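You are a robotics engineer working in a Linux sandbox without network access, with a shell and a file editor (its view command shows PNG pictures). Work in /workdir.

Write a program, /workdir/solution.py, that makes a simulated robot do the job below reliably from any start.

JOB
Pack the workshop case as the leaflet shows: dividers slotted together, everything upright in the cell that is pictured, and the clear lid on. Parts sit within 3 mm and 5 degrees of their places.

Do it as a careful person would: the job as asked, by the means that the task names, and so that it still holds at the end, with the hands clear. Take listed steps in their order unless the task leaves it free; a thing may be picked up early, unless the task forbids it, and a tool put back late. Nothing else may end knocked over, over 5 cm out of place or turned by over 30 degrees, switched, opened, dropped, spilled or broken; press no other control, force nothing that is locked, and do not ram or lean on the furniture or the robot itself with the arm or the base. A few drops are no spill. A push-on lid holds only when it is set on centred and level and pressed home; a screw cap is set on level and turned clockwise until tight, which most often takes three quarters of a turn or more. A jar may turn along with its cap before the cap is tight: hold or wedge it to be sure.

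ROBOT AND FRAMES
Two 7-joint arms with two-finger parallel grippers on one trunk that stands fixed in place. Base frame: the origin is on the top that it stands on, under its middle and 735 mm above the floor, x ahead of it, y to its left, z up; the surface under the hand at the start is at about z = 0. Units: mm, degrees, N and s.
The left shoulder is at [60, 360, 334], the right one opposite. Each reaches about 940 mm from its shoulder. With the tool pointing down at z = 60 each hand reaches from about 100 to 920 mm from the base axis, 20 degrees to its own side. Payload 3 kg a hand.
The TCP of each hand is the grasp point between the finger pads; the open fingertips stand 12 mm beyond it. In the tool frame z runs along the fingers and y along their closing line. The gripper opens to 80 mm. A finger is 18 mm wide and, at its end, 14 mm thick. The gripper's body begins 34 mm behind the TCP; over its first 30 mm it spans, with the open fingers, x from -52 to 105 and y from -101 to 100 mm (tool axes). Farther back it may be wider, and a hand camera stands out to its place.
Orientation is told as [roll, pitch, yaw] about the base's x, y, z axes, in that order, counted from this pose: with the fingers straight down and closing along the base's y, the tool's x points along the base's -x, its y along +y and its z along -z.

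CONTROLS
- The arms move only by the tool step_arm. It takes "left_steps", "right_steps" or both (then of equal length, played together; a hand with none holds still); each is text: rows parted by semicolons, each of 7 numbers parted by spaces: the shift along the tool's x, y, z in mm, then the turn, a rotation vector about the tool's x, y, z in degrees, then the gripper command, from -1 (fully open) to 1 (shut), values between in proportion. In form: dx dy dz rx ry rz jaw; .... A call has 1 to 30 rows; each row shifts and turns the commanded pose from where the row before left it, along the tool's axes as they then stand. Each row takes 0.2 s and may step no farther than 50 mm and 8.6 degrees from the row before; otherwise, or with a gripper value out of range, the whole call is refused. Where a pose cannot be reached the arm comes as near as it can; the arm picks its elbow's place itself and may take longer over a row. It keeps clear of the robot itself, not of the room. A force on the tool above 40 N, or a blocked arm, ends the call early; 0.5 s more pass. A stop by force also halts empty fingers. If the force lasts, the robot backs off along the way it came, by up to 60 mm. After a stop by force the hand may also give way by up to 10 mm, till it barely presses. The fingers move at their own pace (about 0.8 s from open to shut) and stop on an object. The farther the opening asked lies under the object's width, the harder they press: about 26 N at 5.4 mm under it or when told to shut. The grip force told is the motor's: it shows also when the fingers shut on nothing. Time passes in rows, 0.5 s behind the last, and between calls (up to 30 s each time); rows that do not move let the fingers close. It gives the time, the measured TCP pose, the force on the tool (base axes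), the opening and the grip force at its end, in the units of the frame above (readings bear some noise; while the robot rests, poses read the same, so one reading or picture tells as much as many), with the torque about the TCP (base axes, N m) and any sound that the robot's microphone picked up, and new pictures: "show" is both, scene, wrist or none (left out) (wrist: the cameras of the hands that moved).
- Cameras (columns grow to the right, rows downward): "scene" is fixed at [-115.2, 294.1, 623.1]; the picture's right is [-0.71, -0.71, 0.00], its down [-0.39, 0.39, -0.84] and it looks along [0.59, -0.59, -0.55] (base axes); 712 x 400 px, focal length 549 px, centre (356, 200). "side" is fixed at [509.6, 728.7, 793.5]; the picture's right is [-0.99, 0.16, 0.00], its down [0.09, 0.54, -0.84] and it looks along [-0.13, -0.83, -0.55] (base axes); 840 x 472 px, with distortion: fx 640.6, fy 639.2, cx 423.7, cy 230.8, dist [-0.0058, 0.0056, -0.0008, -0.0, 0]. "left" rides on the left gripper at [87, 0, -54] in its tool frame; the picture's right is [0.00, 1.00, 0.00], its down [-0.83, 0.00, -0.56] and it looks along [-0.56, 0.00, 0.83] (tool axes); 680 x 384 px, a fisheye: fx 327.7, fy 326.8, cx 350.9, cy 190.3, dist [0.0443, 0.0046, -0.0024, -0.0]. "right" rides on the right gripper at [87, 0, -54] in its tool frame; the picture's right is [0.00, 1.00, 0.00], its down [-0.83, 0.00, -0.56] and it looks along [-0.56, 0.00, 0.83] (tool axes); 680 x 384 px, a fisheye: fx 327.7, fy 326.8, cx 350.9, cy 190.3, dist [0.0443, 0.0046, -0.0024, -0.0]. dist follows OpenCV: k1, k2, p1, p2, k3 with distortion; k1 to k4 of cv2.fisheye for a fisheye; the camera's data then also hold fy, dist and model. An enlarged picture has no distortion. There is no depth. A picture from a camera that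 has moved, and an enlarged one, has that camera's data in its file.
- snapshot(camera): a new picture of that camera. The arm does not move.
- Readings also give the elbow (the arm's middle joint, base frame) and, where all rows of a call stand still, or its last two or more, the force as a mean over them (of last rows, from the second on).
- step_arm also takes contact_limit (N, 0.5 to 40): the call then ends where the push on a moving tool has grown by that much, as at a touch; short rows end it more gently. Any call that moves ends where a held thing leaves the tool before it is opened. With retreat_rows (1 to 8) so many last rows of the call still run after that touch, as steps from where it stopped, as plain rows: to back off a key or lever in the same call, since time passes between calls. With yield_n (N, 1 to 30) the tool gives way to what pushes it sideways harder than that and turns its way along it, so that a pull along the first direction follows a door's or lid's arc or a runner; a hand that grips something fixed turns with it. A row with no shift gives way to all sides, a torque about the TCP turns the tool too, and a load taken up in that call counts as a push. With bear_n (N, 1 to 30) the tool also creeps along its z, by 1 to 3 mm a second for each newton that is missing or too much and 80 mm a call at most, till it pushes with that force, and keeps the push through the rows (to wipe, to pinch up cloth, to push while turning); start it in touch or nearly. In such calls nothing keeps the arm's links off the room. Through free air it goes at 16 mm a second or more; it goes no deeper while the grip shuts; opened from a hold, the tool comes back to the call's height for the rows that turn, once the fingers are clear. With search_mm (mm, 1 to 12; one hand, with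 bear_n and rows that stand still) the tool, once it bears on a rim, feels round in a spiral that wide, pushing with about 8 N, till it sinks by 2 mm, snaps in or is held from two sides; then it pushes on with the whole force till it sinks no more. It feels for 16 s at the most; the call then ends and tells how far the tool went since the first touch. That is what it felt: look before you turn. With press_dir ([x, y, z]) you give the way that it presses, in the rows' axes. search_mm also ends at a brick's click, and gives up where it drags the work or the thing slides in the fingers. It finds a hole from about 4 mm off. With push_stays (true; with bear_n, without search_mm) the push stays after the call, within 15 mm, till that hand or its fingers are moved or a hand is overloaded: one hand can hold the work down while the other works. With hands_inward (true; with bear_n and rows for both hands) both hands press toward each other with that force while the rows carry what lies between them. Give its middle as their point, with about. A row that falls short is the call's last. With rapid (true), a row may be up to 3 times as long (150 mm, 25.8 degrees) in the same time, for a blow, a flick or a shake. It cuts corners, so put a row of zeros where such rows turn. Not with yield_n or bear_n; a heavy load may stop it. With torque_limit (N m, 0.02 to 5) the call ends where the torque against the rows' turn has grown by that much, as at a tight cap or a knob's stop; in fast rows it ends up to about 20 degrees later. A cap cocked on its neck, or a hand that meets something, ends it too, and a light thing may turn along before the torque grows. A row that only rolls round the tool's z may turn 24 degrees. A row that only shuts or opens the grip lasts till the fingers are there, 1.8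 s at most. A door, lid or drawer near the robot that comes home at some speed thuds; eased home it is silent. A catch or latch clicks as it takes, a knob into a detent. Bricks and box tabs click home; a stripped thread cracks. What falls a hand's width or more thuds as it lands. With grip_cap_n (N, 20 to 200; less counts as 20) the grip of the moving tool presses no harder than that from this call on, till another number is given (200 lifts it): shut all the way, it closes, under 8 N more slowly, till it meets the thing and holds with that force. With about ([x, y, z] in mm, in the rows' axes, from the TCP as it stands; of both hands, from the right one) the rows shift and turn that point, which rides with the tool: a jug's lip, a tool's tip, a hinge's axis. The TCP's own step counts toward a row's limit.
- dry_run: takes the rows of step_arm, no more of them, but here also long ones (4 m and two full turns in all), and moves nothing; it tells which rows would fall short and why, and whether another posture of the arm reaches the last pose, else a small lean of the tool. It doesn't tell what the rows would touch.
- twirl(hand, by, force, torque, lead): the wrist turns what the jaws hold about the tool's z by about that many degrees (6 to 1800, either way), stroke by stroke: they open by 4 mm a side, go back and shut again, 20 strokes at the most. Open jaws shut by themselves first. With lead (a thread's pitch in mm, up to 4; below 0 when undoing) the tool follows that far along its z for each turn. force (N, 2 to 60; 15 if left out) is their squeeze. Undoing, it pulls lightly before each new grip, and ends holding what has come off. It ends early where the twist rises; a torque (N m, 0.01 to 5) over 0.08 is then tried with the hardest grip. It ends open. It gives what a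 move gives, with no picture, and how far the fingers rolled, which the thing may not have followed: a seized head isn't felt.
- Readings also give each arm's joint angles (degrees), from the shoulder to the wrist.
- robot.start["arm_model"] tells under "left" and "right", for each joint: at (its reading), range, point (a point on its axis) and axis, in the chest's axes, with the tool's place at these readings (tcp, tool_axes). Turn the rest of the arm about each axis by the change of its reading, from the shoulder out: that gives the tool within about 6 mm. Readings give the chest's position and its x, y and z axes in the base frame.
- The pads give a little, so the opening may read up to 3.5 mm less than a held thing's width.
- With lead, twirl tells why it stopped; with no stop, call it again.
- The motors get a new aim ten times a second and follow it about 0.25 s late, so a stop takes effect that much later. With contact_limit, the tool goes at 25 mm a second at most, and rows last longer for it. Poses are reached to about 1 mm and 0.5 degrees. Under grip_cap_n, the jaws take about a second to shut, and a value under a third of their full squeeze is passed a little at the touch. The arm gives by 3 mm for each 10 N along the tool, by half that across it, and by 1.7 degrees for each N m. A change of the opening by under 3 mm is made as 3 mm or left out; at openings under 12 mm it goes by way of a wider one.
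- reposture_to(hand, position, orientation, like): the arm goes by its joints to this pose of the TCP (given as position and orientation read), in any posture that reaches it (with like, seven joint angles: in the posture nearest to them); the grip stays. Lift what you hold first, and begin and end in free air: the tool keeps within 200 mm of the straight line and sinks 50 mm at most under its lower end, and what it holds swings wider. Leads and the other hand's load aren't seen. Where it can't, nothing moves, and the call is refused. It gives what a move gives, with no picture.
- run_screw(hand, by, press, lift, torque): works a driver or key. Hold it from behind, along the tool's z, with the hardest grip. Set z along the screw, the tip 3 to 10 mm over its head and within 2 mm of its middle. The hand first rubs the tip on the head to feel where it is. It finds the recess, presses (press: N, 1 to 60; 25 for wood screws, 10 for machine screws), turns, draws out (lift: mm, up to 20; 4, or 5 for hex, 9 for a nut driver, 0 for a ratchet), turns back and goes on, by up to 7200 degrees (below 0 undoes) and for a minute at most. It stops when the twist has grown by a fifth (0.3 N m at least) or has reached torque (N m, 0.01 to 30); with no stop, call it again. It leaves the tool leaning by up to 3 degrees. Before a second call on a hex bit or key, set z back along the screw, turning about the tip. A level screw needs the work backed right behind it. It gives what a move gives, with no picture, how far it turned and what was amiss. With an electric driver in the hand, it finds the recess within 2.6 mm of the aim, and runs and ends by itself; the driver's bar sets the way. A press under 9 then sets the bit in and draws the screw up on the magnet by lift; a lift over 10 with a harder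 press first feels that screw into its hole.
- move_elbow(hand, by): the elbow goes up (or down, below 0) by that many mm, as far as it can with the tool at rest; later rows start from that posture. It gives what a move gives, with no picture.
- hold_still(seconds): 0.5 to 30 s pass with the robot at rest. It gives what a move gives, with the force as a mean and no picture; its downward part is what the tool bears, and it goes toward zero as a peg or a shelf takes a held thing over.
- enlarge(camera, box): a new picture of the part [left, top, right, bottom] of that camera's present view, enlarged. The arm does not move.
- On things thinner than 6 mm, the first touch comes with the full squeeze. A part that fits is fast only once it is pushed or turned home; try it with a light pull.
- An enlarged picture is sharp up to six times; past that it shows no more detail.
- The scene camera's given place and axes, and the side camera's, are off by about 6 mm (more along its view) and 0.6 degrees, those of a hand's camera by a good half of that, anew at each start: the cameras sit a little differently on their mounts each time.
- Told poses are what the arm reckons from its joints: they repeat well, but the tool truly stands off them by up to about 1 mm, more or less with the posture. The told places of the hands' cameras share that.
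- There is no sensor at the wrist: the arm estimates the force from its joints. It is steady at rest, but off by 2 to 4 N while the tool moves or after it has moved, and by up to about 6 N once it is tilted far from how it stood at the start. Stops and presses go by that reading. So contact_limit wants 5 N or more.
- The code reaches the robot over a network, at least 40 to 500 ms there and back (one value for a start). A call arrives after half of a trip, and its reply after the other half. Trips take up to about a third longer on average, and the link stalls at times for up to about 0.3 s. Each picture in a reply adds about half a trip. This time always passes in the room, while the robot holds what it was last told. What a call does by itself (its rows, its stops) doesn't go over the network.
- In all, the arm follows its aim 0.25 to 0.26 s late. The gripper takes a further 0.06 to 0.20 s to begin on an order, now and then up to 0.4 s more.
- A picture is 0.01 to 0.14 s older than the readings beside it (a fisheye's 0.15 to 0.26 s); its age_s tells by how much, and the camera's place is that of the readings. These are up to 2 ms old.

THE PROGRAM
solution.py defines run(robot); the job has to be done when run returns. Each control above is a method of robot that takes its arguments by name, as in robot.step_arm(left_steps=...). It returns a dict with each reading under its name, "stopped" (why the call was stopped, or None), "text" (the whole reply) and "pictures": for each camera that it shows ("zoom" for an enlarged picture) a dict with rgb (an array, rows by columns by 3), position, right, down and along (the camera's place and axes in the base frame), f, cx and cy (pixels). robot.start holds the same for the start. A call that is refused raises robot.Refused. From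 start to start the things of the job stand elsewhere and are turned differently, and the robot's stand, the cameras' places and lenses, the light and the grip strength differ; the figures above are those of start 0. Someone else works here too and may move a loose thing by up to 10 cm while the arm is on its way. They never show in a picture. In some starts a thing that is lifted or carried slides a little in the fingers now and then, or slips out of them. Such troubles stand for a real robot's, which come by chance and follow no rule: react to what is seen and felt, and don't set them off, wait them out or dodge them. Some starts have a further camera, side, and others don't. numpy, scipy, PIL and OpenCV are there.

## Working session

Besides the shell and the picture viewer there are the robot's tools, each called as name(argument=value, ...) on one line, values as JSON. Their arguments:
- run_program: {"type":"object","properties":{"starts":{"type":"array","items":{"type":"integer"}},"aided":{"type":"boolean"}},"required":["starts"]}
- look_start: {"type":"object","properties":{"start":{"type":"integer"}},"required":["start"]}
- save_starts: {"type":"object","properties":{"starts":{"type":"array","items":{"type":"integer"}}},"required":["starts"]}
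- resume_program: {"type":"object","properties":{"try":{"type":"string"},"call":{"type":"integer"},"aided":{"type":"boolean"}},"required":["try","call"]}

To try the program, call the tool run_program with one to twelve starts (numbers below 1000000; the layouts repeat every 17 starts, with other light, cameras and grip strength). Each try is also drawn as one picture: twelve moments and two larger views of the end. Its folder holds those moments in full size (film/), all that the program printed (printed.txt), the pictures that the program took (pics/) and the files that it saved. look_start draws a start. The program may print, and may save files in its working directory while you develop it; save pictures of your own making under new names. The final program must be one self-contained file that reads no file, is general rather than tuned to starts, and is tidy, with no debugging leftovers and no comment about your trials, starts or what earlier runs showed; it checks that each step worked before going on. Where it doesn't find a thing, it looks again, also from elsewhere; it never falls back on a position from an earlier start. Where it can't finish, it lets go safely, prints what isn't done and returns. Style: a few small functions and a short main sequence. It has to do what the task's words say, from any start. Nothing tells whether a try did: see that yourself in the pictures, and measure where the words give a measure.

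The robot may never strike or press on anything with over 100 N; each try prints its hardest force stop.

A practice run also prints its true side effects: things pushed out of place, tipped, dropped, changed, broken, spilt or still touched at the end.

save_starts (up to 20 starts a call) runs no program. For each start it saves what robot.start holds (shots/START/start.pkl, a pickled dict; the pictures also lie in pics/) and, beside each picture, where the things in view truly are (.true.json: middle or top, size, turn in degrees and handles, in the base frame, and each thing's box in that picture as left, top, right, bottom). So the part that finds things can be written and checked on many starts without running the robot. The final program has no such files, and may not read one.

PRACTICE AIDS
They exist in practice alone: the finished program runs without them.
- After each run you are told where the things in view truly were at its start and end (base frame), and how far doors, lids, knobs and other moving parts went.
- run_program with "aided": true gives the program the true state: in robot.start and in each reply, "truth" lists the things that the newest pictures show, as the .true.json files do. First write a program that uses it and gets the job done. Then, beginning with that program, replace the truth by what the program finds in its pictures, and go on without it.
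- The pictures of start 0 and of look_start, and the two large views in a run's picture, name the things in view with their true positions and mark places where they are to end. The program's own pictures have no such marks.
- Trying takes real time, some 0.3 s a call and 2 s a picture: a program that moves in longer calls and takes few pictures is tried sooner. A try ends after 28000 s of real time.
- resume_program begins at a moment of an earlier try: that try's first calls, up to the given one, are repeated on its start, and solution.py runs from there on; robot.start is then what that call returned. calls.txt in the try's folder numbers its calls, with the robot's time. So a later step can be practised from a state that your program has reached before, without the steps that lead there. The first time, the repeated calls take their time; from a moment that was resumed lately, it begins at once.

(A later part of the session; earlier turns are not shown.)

```bash
cd /workdir && ls && wc -l src/*.py && cat mk.sh && cat src/1_things.py src/2_vision.py
```

```text
__pycache__
body.py
d1.py
drops.py
fitdev.py
he0.npy
k2.py
kin.py
lg.sh
lib.py
m1.py
m2.py
m3.py
m4.py
m5.py
m6.py
m7.py
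mc.py
mk.sh
mont.py
ortho.py
ov.py
pics
refit.py
runs
shots
sizes.py
solution.py
src
src_v1
start0
strip.py
summ.py
t1.py
t2.py
t3.py
tb.sh
v
  198 src/1_things.py
  162 src/2_vision.py
  154 src/3_arm.py
   68 src/4_plan.py
  470 src/5_job.py
   75 src/9_debug.py
 1127 total
#!/bin/bash
cd /workdir
if [ "$1" = final ]; then cat src/[1-5]_*.py | grep -v "^ *note(" > solution.py; else cat src/[1-5]_*.py src/9_debug.py > solution.py; fi
python3 -m py_compile solution.py; wc -l solution.py
"""Pack the workshop case as its leaflet shows.

Lengths are in mm, angles in degrees, poses are 4x4 matrices in the base frame.
Things are found by fitting their outlines to pictures from the hand cameras.
"""
from collections import namedtuple
from copy import copy
from itertools import chain, product
from operator import itemgetter

import cv2
import numpy as np
from numpy.linalg import inv, norm
from scipy import fft
from scipy.ndimage import gaussian_filter1d
from scipy.optimize import least_squares
from scipy.spatial.transform import Rotation

BOARD = 8           # height of the work board
WALL = -700         # y of the wall to the right
CASE_DEPTH = 28     # from the case's rim down to its floor
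PITCH = 56          # from one cell to the next
CASE_DISTANCE = 285  # nearer to the robot than this, the hands hardly get at the case
DOWN = np.diag([-1., 1., -1., 1.])


class Trouble(Exception):
    """A step did not work."""


# ---------------------------------------------------------------- geometry

def frame(x=0, y=0, z=0, roll=0, lean=0, yaw=0):
    pose = np.eye(4)
    pose[:3, :3] = Rotation.from_euler('xyz', [roll, lean, yaw], degrees=True).as_matrix()
    pose[:3, 3] = x, y, z
    return pose


def figures(pose):
    """The six numbers from which frame() builds this pose."""
    return np.r_[pose[:3, 3], Rotation.from_matrix(pose[:3, :3]).as_euler('xyz', degrees=True)]


def apply(pose, points):
    return points @ np.swapaxes(pose[..., :3, :3], -1, -2) + pose[..., None, :3, 3]


def raised(pose, by):
    return frame(z=by) @ pose


# ---------------------------------------------------------------- things

def line(start, end, normal, count):
    """Points of an edge, each with the direction that leads off the thing's face."""
    share = (np.arange(count)[:, None] + .5) / count
    return np.c_[(1 - share) * start + share * end, np.tile(normal, (count, 1))]


def rectangle(length, width, x=0, z=0, out=1, spacing=3):
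    a, b = length / 2, width / 2
    along, across = max(3, int(length / spacing)), max(3, int(width / spacing))
    keep = min(a - 1.5, a * .95), max(b - 1.5, b * .5)
    return np.vstack([edge for s in (-1, 1) for edge in (
        line((x - keep[0], s * b, z), (x + keep[0], s * b, z), (0, s * out, 0), along),
        line((x + s * a, -keep[1], z), (x + s * a, keep[1], z), (s * out, 0, 0), across))])


def circle(diameter, out=1, start=0, end=360):
    angle = np.radians(np.arange(start + 3, end, 6))
    radial = np.c_[np.cos(angle), np.sin(angle), 0 * angle]
    return np.c_[radial * diameter / 2, radial * out]


def hue(degrees, saturation):
    """A tint: turns a picture into a map in which faces of this colour are bright."""
    def tint(rgb):
        h, s, v = cv2.split(cv2.cvtColor(rgb, cv2.COLOR_RGB2HSV))
        off = np.abs((h - degrees + 180) % 360 - 180)
        return v * np.clip(2 - off / 14, 0, 1) * np.clip(5 * s / saturation - 3, 0, 1)
    return tint


def blend(*weights):
    return lambda rgb: rgb @ np.float32(weights)


def brightness(rgb):
    return rgb.max(-1)


WOOD = blend(1, .3, -.3)


class Thing:
    """A rigid thing. Its pose is the middle of its top, with x along its length.

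    blocks: its solid parts as (x, y, length, width, top, corner radius, slope).
    symmetry: the least turn after which it is the same again.
    """

    def __init__(self, name, size, tint, edges, symmetry, blocks=None, offsets=(0,), depths=(12,)):
        self.name, self.size, self.tint, self.edges = name, size, tint, edges
        self.symmetry, self.round, self.coloured = symmetry, symmetry < 90, symmetry <= 90
        self.blocks = blocks or [(0, 0, *size[:2], 0, size[0] / 2 * self.round, 0)]
        self.offsets, self.depths = offsets, depths
        self.width, self.thin, self.small = self.blocks[0][3], size[1] < 5, size[0] < 60
        self.pose = None
        self.place = None

    def corners(self, margin=0):
        """The corners of the top, in the thing's own frame."""
        return np.array([(x * (self.size[0] / 2 + margin), y * (self.size[1] / 2 + margin), self.edges[:, 2].min())
                         for x, y in product((-1, 1), repeat=2)])

    def box(self, pose):
        """What cannot be seen through when the thing has this pose: the pose of its middle, and its size."""
        height = -self.blocks[-1][4] or self.size[2]
        return pose @ frame(z=-height / 2), (*self.blocks[0][2:4], height)


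def cell(column, row, top):
    """A pose in the case: columns count from the left, row 1 is the far one, -1 the near one."""
    return frame((column - 1.5) * PITCH, row * PITCH / 2, top - CASE_DEPTH)


def make_case():
    rim = np.vstack([rectangle(232.9, 120.8), rectangle(221, 109, out=-1)])
    walls = [wall for s in (-1, 1) for wall in (
        (0, s * 59.5, 241, 10, 0, 0, 0), (s * 115.5, 0, 10, 129, 0, 0, 0))]
    return Thing('case', (241, 129, 34), WOOD, rim, 180, walls)


def make_parts():
    """What goes into the case, in the leaflet's order, each with its place in the case."""
    def divider(name, length, notches, offsets):
        sides = rectangle(length, 3)
        edges = [sides[[all(abs(x - notch) > 4 for notch in notches) for x in sides[:, 0]]]]
        for s in (-1, 1):
            edges.append(line((s * length / 2, -.8, 0), (s * length / 2, .8, 0), (s, 0, 0), 9))
            edges += [line((x - s * 2.1, -.8, -1.2), (x - s * 2.1, .8, -1.2), (s, 0, 0), 3) for x in notches]
        return Thing(name, (length, 3, 28), WOOD, np.vstack(edges), 180, None, offsets, (16,))

    def cube(name, tint):
        return Thing(name, (50, 50, 46), tint, rectangle(49.6, 49.6), 90, None, (0, 8, -8), (14, 9))

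    def tub(name, tint):
        return Thing(name, (50, 50, 45), tint, circle(49.3), 15, depths=(14, 9))

    def roll(name, tint):
        edges = np.vstack([circle(49.1), circle(28.6, out=-1)[::2]])
        return Thing(name, (50, 50, 22), tint, edges, 15, depths=(8,))

    across = np.array([np.cos(np.radians(198)), np.sin(np.radians(198)), 0])
    dial = np.vstack([circle(40), circle(33.4, -1, 96, 192), line((0, 5, 0), (0, 15, 0), (-1, 0, 0), 15),
                      line(5 * across, 15 * across, np.cross(across, (0, 0, 1)), 15)])
    outline = np.vstack([rectangle(79.4, 13.4, spacing=1.5), rectangle(241, 129, z=-24, out=-1, spacing=5)])
    lid = Thing('lid', (241, 129, 57), blend(0, -.3, -.7), outline, 180,
                [(0, 0, 80, 14, 0, 0, 0), (0, 0, 241, 129, -24, 0, 0)], (0, 14, 28), (18,))
    plan = [
        (divider('long divider', 226, (-PITCH, 0, PITCH), (28, -28)), frame()),
        *[(divider('short divider', 114, (), (24, 30, -28)), frame(x, yaw=90))
          for x in (-PITCH, 0, PITCH)],
        (cube('pink cube', hue(320, .3)), cell(0, 1, 46)),
        (cube('yellow cube', hue(57, .65)), cell(1, 1, 46)),
        (cube('green cube', hue(147, .68)), cell(2, 1, 46)),
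        (cube('blue cube', hue(223, .72)), cell(3, 1, 46)),
        (tub('pin tub', hue(26, .66)), cell(0, -1, 45)),
        (Thing('timer', (50, 50, 40), blend(0, .5, .5), dial, 360, None, (0, 8, -8), (12, 9)), cell(1, -1, 40)),
        (roll('red roll', hue(358, .55)), cell(2, -1, 22)),
        (tub('magnet tub', hue(262, .42)), cell(3, -1, 45)),
        (roll('green roll', hue(147, .68)), cell(2, -1, 44)),
        (lid, frame(z=49))]
    for part, place in plan:
        part.place = place
    return [part for part, _ in plan]


def make_leaflet():
    """The leaflet leans back from its foot, whose middle is its pose; x leads away from the robot."""
    slope, edges = np.tan(np.radians(70)), []
    for inset, out in ((0, 1), (7, -1), (9, 1)):    # the paper's edge and both sides of a printed line
        edges.append(line((inset / slope, -200, inset), (inset / slope, 200, inset), (-out, 0, 0), 50))
        for z, s in product((25, 55, 85), (-1, 1)):
            y = s * (210 - inset)
            edges.append(line((z / slope - 6, y, z), (z / slope + 6, y, z), (0, s * out, 0), 8))
    return Thing('leaflet', (0, 420, -BOARD), blend(1, .5, -.5), np.vstack(edges), 360,
                 [(51, 0, 102, 420, 140, 0, slope), (152, 0, 100, 420, 280, 0, 0)])


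def make_room():
    """What never moves: the wall, the right arm's pedestal and the workplace next to this one."""
    room = Thing('room', (0, 0, 0), None, None, 360, [
        (400, 0, 1000, 1600, BOARD, 0, 0), (400, WALL - 100, 1000, 200, 2000, 0, 0),
        (60, -360, 204, 204, 500, 102, 0), (400, 213, 500, 400, 115, 0, 0)])
    room.pose = frame()
    return room


# ---------------------------------------------------------------- vision

# How far the six figures of a pose may be off when a fit begins.
STANDING = np.array([4, 4, .4, .15, .15, 4])        # a thing on the board
ROUGHLY = np.array([5, 5, 5, 1, 1, 3])              # the same, seen by a camera that is not yet calibrated
HELD = np.array([2, 2, 2, 1, 1, 2])                 # a small part in the fingers
HELD_LEVEL = np.array([1.5, 1, 1, .05, .3, 1])      # a long part in the fingers
LOOSELY = np.array([2, 2, 3, 2, 2, 3])              # a part that was let go in the case


def camera_pose(picture):
    pose = frame(*picture['position'])
    axes = np.c_[picture['right'], picture['down'], picture['along']]
    pose[:3, :3] = Rotation.from_matrix(axes).as_matrix()
    return pose


class View:
    """A picture without distortion, and where its camera stood."""

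    def __init__(self, picture, mount, boxes):
        self.camera = camera_pose(picture) @ mount
        self.rgb = cv2.GaussianBlur(np.float32(picture['rgb']) / 255, (0, 0), .6)
        self.f, self.centre = picture['f'], np.array([picture['cx'], picture['cy']])
        self.cover(boxes)

    def project(self, points):
        """The pixels of these points, and how many pixels a millimetre spans there."""
        local = (points - self.camera[:3, 3]) @ self.camera[:3, :3]
        scale = self.f / np.maximum(local[..., 2], 1)
        return self.centre + local[..., :2] * scale[..., None], scale

    def past(self, boxes, points):
        """Whether the camera sees these points past all the boxes."""
        clear = np.full(points.shape[:-1], True)
        for pose, size in boxes:
            eye, ends = apply(inv(pose), self.camera[None, :3, 3]), apply(inv(pose), points)
            low, high = ((side * np.array(size) - eye) / (ends - eye) for side in (-.5, .5))
            clear &= np.minimum(low, high).max(-1) > np.minimum(np.maximum(low, high).min(-1), 1)
        return clear

    def cover(self, boxes):
        """Leave out the parts of the picture that these boxes hide."""
        rays = (np.mgrid[2:self.rgb.shape[1]:4, 2:self.rgb.shape[0]:4].transpose(1, 2, 0) - self.centre) / self.f
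        free = self.past(boxes, apply(self.camera, 1000 * np.dstack([rays, np.ones(rays.shape[:2])])))
        self.free = np.pad(free[1:-1, 1:-1], 1)

    def shows(self, pixels):
        cells = np.clip(pixels / 4, 0, np.array(self.free.shape) - 1).astype(int)
        return self.free[cells[..., 0], cells[..., 1]]

    def share(self, thing, pose):
        """How much of the thing's outline is in view."""
        return self.shows(self.project(apply(pose, thing.edges[:, :3]))[0]).mean()

    def edges(self, thing, pose, window):
        """Near each edge point of the thing: the innermost place where its face ends."""
        points, normals = apply(pose, thing.edges[:, :3]), thing.edges[:, 3:] @ pose[:3, :3].T
        pixels, scale = self.project(points)
        along = self.project(points + np.cross(pose[:3, 2], normals))[0] - pixels
        along /= norm(along, axis=1, keepdims=True) + 1e-9
        across = along[:, ::-1] * (1, -1)
        across *= np.sign(np.sum((self.project(points + normals)[0] - pixels) * across, 1))[:, None]
        limit = np.clip(window * scale, 1.5, 40)
        steps = np.arange(-limit.max() - 4, limit.max() + 4, .5)
        probes = pixels[:, None] + steps[:, None] * across[:, None]
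        profile = np.mean([sample(self.rgb, probes + k * along[:, None]) for k in (-1.5, 0, 1.5)], 0)
        change, rise = (gaussian_filter1d(p, 1.6, axis=1, order=1) for p in (profile, thing.tint(profile)))
        fall = np.where(np.reshape(thing.coloured, (-1, 1)), norm(change, axis=-1) - .002, -rise)
        before, here, after = fall[:, :-2], fall[:, 1:-1], fall[:, 2:]
        peak = (here >= before) & (here > after) & (np.abs(steps[1:-1]) < limit[:, None])
        peak &= (here > .002) & (here > .35 * np.max(here * peak, axis=1, keepdims=True))
        first = np.arange(len(points)), peak.argmax(1)
        bend = np.minimum((before - 2 * here + after)[first], -1e-9)
        offset = steps[1:-1][first[1]] + .25 * (before - after)[first] / bend
        seen = self.shows(pixels)
        return pixels + offset[:, None] * across, across, seen & peak.any(1), seen


def sample(image, pixels):
    return cv2.remap(image, np.float32(pixels), None, cv2.INTER_LINEAR, borderMode=cv2.BORDER_REPLICATE)


def fit(view, thing, pose, slack, window=3):
    """Fit the thing's edges, starting from pose; slack tells how far each of its figures may be off.

    Returns the pose and its support: the share of the edge points in view that agree with it,
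    among those that run lengthwise or those that run across, whichever is less.
    """
    def gaps(change):
        expected, scale = view.project(apply(pose @ frame(*change[:6]), thing.edges[:, :3]))
        return (np.sum((expected - pixels) * across, 1) + change[6]) / np.minimum(scale, 3)

    def misfit(change):
        gap = gaps(change)[hit] * 5 / window
        return np.r_[np.sign(gap) * np.sqrt(np.log1p(gap ** 2)), 2 * change / slack]

    change, slack = np.zeros(7), np.r_[slack, .3]
    for window in (window, max(window / 2, 1.4), 1.2, .8):
        pixels, across, hit, seen = view.edges(thing, pose @ frame(*change[:6]), window)
        change = least_squares(misfit, change, x_scale=slack, method='lm', max_nfev=150).x
    agree, ends = hit & (np.abs(gaps(change)) < .5), np.abs(thing.edges[:, 3]) > .7
    support = min(agree[group].sum() / max(seen[group].sum(), min(group.sum() / 4, 20)) for group in (ends, ~ends))
    return pose @ frame(*change[:6]), support


def depth_inside(block, pose, points):
    """How far the points lie inside a block's outline, and how high its top is at each."""
    x, y, length, width, top, radius, slope = block
    yaw = np.arctan2(pose[1, 0], pose[0, 0])
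    dx, dy = points[..., 0] - pose[0, 3], points[..., 1] - pose[1, 3]
    u, v = dx * np.cos(yaw) + dy * np.sin(yaw) - x, dy * np.cos(yaw) - dx * np.sin(yaw) - y
    outside = np.hypot(np.maximum(np.abs(u) - length / 2 + radius, 0),
                       np.maximum(np.abs(v) - width / 2 + radius, 0))
    return radius - outside, pose[2, 3] + top + slope * u


def outline_field(views, thing, grid, others):
    """The direction, as a complex number, in which the thing's tint falls off on a level grid."""
    field, nearest = np.zeros(grid.shape[:2], np.complex64), np.full(grid.shape[:2], np.inf)
    for view in views:
        pixels = view.project(grid)[0]
        plan = cv2.GaussianBlur(sample(thing.tint(view.rgb), pixels), (0, 0), .8)
        dx, dy = np.gradient(-plan)
        distance = norm(grid - view.camera[:3, 3], axis=-1)
        better = view.shows(pixels) & (distance < nearest)
        field[better] = ((dx + 1j * dy) / (np.hypot(dx, dy) + .015))[better]
        nearest[better] = distance[better]
    for other in others:
        field[depth_inside((0, 0, *other.size[:2], 0, 0, 0), other.pose, grid)[0] > -3] = 0
    return field


def search(views, thing, middle, span, top, yaws=None, others=()):
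    """The level pose, within span of the middle and at this height, at which the thing's outline matches best."""
    radius = norm(thing.edges[:, :2], axis=1).max()
    if yaws is None:
        yaws = [0] if thing.round else np.arange(0, thing.symmetry, min(5, 90 / radius))
    span = np.broadcast_to(span, 2).astype(int)
    xs, ys = (m + fft.ifftshift(np.arange(n) - n // 2) for m, n in
              zip(middle, [fft.next_fast_len(int(2 * (s + radius + 3))) for s in span]))
    spectra = {}
    for z in np.unique(thing.edges[:, 2]):
        grid = np.stack(np.meshgrid(np.sort(xs), np.sort(ys), top + z, indexing='ij'), -1)[:, :, 0]
        spectra[z] = fft.fft2(fft.ifftshift(outline_field(views, thing, grid, others)))
    allowed = np.outer(np.abs(xs - middle[0]) <= span[0], np.abs(ys - middle[1]) <= span[1])
    best, pose = -np.inf, None
    for yaw in yaws:
        total = 0
        for z, spectrum in spectra.items():
            edges = thing.edges[thing.edges[:, 2] == z]
            points, normals = (edges[:, [0, 3]] + 1j * edges[:, [1, 4]]).T * np.exp(1j * np.radians(yaw))
            kernel = np.zeros_like(spectrum)
            np.add.at(kernel, (np.int_(points.real.round()), np.int_(points.imag.round())), normals)
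            total = total + spectrum * fft.fft2(kernel).conj()
        score = fft.ifft2(total).real * allowed / len(thing.edges)
        i, j = np.unravel_index(score.argmax(), score.shape)
        if score[i, j] > best:
            best, pose = score[i, j], frame(xs[i], ys[j], top, yaw=yaw)
    return pose, best
```

```bash
cd /workdir && cat src/3_arm.py src/4_plan.py
```

```text
# ---------------------------------------------------------------- arms

def hand_points():
    """Points on the hand in the tool frame: x, y, z, the finger they ride on, the room they need."""
    points = [(x, side * y, z, side, 1.5)
              for side, x, z in product((-1, 1), (-9, 0, 9), (12, 8, 4, 0, -6, -15, -25))
              for y in np.linspace(0, np.interp(z, (-25, -6), (26, 14)), 5)]
    shell = [(side * x, y, z) for side in (-1, 1) for x, z in ((19, -34), (30, -52), (30, -95), (20, -135))
             for y in np.linspace(-101, 101, 15)]
    shell += [(x, y, z) for x, z in ((-52, -45), (-52, -80), (-38, -45), (105, -58), (86, -41), (70, -62))
              for y in (-17, 0, 17)]
    shell += [(46 * np.cos(a), 46 * np.sin(a), z) for a in np.radians(range(0, 360, 45))
              for z in (-110, -170, -230, -280)]
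    return np.vstack([points, np.c_[shell, np.tile((0, 4), (len(shell), 1))]])


HAND = hand_points()


def headroom(poses, gap, obstacles, caution=1):
    """How far the hand could sink from each of these poses before it comes too near to anything."""
    points = apply(poses, HAND[:, :3] + np.outer(HAND[:, 3], (0, gap / 2, 0)))
    margin, room = HAND[:, 4] * caution, np.full(poses.shape[:-2], np.inf)
    for thing in obstacles:
        for block in thing.blocks:
            inside, top = depth_inside(block, thing.pose, points)
            over = np.where(inside > -margin, points[..., 2] - top - margin * (1 + block[-1]), np.inf)
            room = np.minimum(room, over.min(-1))
    return room


def rows_between(start, end, jaw, step):
    turn = Rotation.from_matrix(start[:3, :3].T @ end[:3, :3]).as_rotvec(degrees=True)
    shift = start[:3, :3].T @ (end[:3, 3] - start[:3, 3])
    count = max(1, int(np.ceil(max(norm(shift) / step, norm(turn) / 8))))
    back = [Rotation.from_rotvec(-turn * i / count, degrees=True) for i in range(count)]
    return [' '.join(f'{v:.3f}' for v in (*b.apply(shift) / count, *turn / count, jaw)) for b in back]


class Arm:
    def __init__(self, robot, side, shoulder, headings, rest, open_air, outlooks):
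        self.robot, self.side, self.headings, self.outlooks = robot, side, headings, outlooks
        self.shoulder, self.rest, self.open_air = np.array(shoulder), rest @ DOWN, np.array(open_air)
        self.gap, self.mount, self.calibrated = 80, np.eye(4), False
        self.load = self.grip = None    # the thing held, and its pose in the tool frame
        self.read(robot.start)
        self.lens = robot.start['pictures'][side]
        self.eye = inv(self.pose) @ camera_pose(self.lens)

    def read(self, reply):
        self.pose = frame(*reply[self.side + '_position'], *reply[self.side + '_orientation']) @ DOWN
        self.opening, self.joints = reply[self.side + '_finger_gap'], reply[self.side + '_joint angles']
        return reply.get('stopped')

    def heading(self, poses):
        """The way the hand leans, counted within the range that its wrist can turn."""
        yaw = np.degrees(np.arctan2(-poses[..., 0, 1], poses[..., 1, 1]))
        middle = np.mean(self.headings)
        return (yaw - middle + 180) % 360 - 180 + middle

    def reaches(self, poses):
        """Whether the wrist can be there: at a distance that the elbow allows, and clear of the other shoulder."""
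        axis = poses[..., :3, 2]
        wrist = poses[..., :3, 3] - 207 * axis - self.shoulder
        along = np.sum(wrist * axis, -1)
        stretch = np.hypot(along, norm(wrist - along[..., None] * axis, axis=-1) - 88)
        heading = self.heading(poses)
        clear = norm(wrist - (0, -780 * np.sign(self.shoulder[1]), 0), axis=-1) > 242
        return clear & (stretch > 218) & (stretch < 695) & (heading > self.headings[0]) & (heading < self.headings[1])

    def move(self, *poses, step=45, **limits):
        """Go straight from pose to pose. Returns why the arm stopped early, or None."""
        poses = self.pose, *poses
        rows = [row for start, end in zip(poses, poses[1:])
                for row in rows_between(start, end, 1 - self.gap / 40, step)]
        for first in range(0, len(rows), 30):
            steps = {self.side + '_steps': ';'.join(rows[first:first + 30])}
            stopped = self.read(self.robot.step_arm(**steps, **limits))
            if stopped:
                return stopped

    def go(self, *poses):
        stopped = self.move(*poses)
        if not stopped and norm((self.pose - poses[-1])[:3, 3]) > 3:    # it was pressing on something at first
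            stopped = self.move(poses[-1])
        if stopped or norm((self.pose - poses[-1])[:3, 3]) > 6:
            raise Trouble(f'the {self.side} arm did not get where it should: {stopped or "out of reach"}')

    def nearest_clear(self, pose, obstacles):
        """This pose, drawn toward open air until the arm reaches it and touches nothing."""
        for _ in range(60):
            if self.reaches(pose) and headroom(pose, self.opening, obstacles) > 0:
                break
            away = self.open_air - pose[:3, 3]
            pose = frame(*4 * away / (norm(away) + 1e-9)) @ pose
        return pose

    def raise_elbow(self, obstacles):
        """Bring an elbow that has swung sideways back over the line from the shoulder to the wrist."""
        self.travel(frame(*self.open_air, lean=20) @ DOWN, obstacles)
        self.read(self.robot.reposture_to(hand=self.side, position=self.open_air.tolist(), orientation=[0, 20, 0],
                                          like=[0, -15, 0, 148, 0, 66, 0]))

    def travel(self, goal, obstacles, height=140):
        """Go up, over and down to the goal; toward the wall, with the elbow upright."""
        if self.side == 'right' and goal[1, 3] < WALL + 250 and abs(self.joints[2]) > 30:
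            self.raise_elbow(obstacles)
        start, end = (np.r_[figures(p @ DOWN)[:5], self.heading(p)] for p in (self.pose, goal))
        start[2], end[2] = max(start[2], height), max(end[2], height)
        count = 2 + int(max(norm((end - start)[:3]) / 44, norm((end - start)[3:]) / 7.5))
        way = [self.nearest_clear(frame(*spot) @ DOWN, obstacles) for spot in np.linspace(start, end, count)]
        self.go(raised(self.pose, np.clip(height - self.pose[2, 3], 0, 45)), *way,
                raised(goal, np.clip(height - goal[2, 3], 0, 25)), goal)

    def set_gap(self, gap):
        self.gap = gap
        self.move(self.pose)
        self.read(self.robot.hold_still(seconds=.5))

    def holds(self):
        return self.opening > .4 * self.load.width

    def grasp(self, thing, pose):
        """Close the fingers on the thing, which has this pose, and lift it."""
        self.set_gap(0)
        self.load, self.grip = thing, inv(self.pose) @ pose
        self.grip[1, 3] = 0
        self.go(raised(self.pose, 50))
        if not self.holds():
            raise Trouble(f'the fingers did not close on the {thing.name}')

    def release(self):
        self.set_gap(max(self.load.width + 7, 14))
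        self.load = None
        self.go(raised(self.pose, 50))

    def look(self, points, at_load=False):
        """An enlarged picture from the hand's camera that takes in these points."""
        self.read(self.robot.hold_still(seconds=.5))
        local = apply(inv(self.pose @ self.eye), points)
        slopes = np.clip(local[:, :2] / np.maximum(local[:, 2:], 1), -1.6, (1.6, .9))
        half = min(np.ptp(slopes, axis=0).max() * .53 + .1, 1.3)
        x, y = np.clip((slopes.min(0) + slopes.max(0)) / 2, (half - 1.35, -.55), (1.35 - half, .55))
        rays = np.array([(x - half, y), (x, y), (x + half, y)])
        radius = norm(rays, axis=1, keepdims=True) + 1e-9
        u, v = ((self.lens['cx'], self.lens['cy']) + 1.03 * self.lens['f'] * rays * np.arctan(radius) / radius).T
        box = [int(u[0]), int(v[1] - 5), int(u[2]), int(v[1] + 5)]
        hand = [(self.pose @ frame(z=-64), (42, 202, 60))]
        hand += [(self.pose @ frame(0, side * (self.opening / 2 + 10), -11), (18, 19, 46)) for side in (-1, 1)]
        if self.load and not at_load:
            hand.append(self.load.box(self.pose @ self.grip))
        return View(self.robot.enlarge(camera=self.side, box=box)['pictures']['zoom'], self.mount, hand)


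# ---------------------------------------------------------------- planning

Plan = namedtuple('Plan', 'arm grip twist gap')
DICE = np.random.default_rng(0)


def grip_pose(lean, offset, depth):
    """The tool in a thing's frame, with the fingertips reaching depth below its top."""
    tip = 12 * np.cos(np.radians(lean)) + 9 * np.sin(np.radians(lean))
    return frame(offset, 0, tip - depth, lean=lean) @ DOWN


def out_of_reach(arm, poses):
    """No cost for poses that the arm reaches and can rise from, an endless one for the others."""
    return np.where(arm.reaches(poses) & arm.reaches(raised(poses, 55)), 0, np.inf)


def drop_heights(thing, target, grips, obstacles):
    """How far above the target the fingers have to let go so as to touch nothing. Only a cell guides a part down."""
    drop = np.maximum(-headroom(target @ grips, thing.width + 7, obstacles), 0)
    guided = thing.small and target[2, 3] - thing.size[2] > BOARD + 4
    return np.where(drop < (CASE_DEPTH + 4 if guided else 1), drop, np.inf)


def plan_grip(arms, thing, start, target, obstacles, variety=0):
    """The arm and the grip with which the thing is best taken at start to be left at the target, or None.

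    With variety, a grip that is a little worse may be chosen: another one than that which did not work.
    """
    ways = np.array(list(product(range(0, 53, 4), thing.offsets, thing.depths)))
    yaws = np.arange(0, 360, min(thing.symmetry, 90) if thing.small else 180)
    grips = np.array([frame(yaw=yaw) for yaw in yaws])[:, None] @ [grip_pose(*way) for way in ways]
    approaches = [(0, 12), (0, 6)]    # how far the hand is turned from the thing, and the fingers' play
    if thing.small and not thing.round:
        approaches += [(-7, 12), (7, 12)]
    picks = np.array([start @ frame(yaw=twist) @ grips for twist, _ in approaches])
    places = target @ grips

    pick_cost = np.array([
        np.where(headroom(poses, thing.width + play, obstacles) > 1.5, abs(twist) + 12 - play, np.inf)
        + 6 * (headroom(poses, thing.width + play, obstacles, caution=2.5) < 0)
        for poses, (twist, play) in zip(picks, approaches)])
    place_cost = .3 * drop_heights(thing, target, grips, obstacles) + variety * DICE.random(places.shape[:2])
    place_cost += .25 * np.abs(ways[:, 0] - 16) + .15 * np.abs(ways[:, 1]) + 4 * (ways[:, 1] < 0)
    place_cost += 2 * (thing.depths[0] - ways[:, 2])
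    same = np.where((yaws[:, None] - yaws) % thing.symmetry == 0, 0, np.inf)

    best, plan = np.inf, None
    for rank, arm in enumerate(arms):
        cost = ((pick_cost + out_of_reach(arm, picks))[:, :, None] + same[:, :, None] + 25 * rank
                + place_cost + out_of_reach(arm, places)
                + .03 * np.abs(arm.heading(picks)[:, :, None] - arm.heading(places)))
        if cost.min() < best:
            best, (k, i, _, way) = cost.min(), np.unravel_index(cost.argmin(), cost.shape)
            plan = Plan(arm, grips[i, way], approaches[k][0], thing.width + approaches[k][1])
    return plan


def plan_release(arm, target, obstacles):
    """The turn, of those that leave the held thing the same, in which it is best left at the target,
    and how far above the target it has to be let go; None if it cannot be left there."""
    turns = np.array([frame(yaw=yaw) for yaw in range(0, 360, arm.load.symmetry)])
    poses = target @ turns @ inv(arm.grip)
    drop = drop_heights(arm.load, target, turns @ inv(arm.grip), obstacles)
    cost = .3 * drop + out_of_reach(arm, poses) + .03 * np.abs(arm.heading(poses) - arm.heading(arm.pose))
    return (turns[cost.argmin()], drop[cost.argmin()]) if cost.min() < np.inf else None
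```

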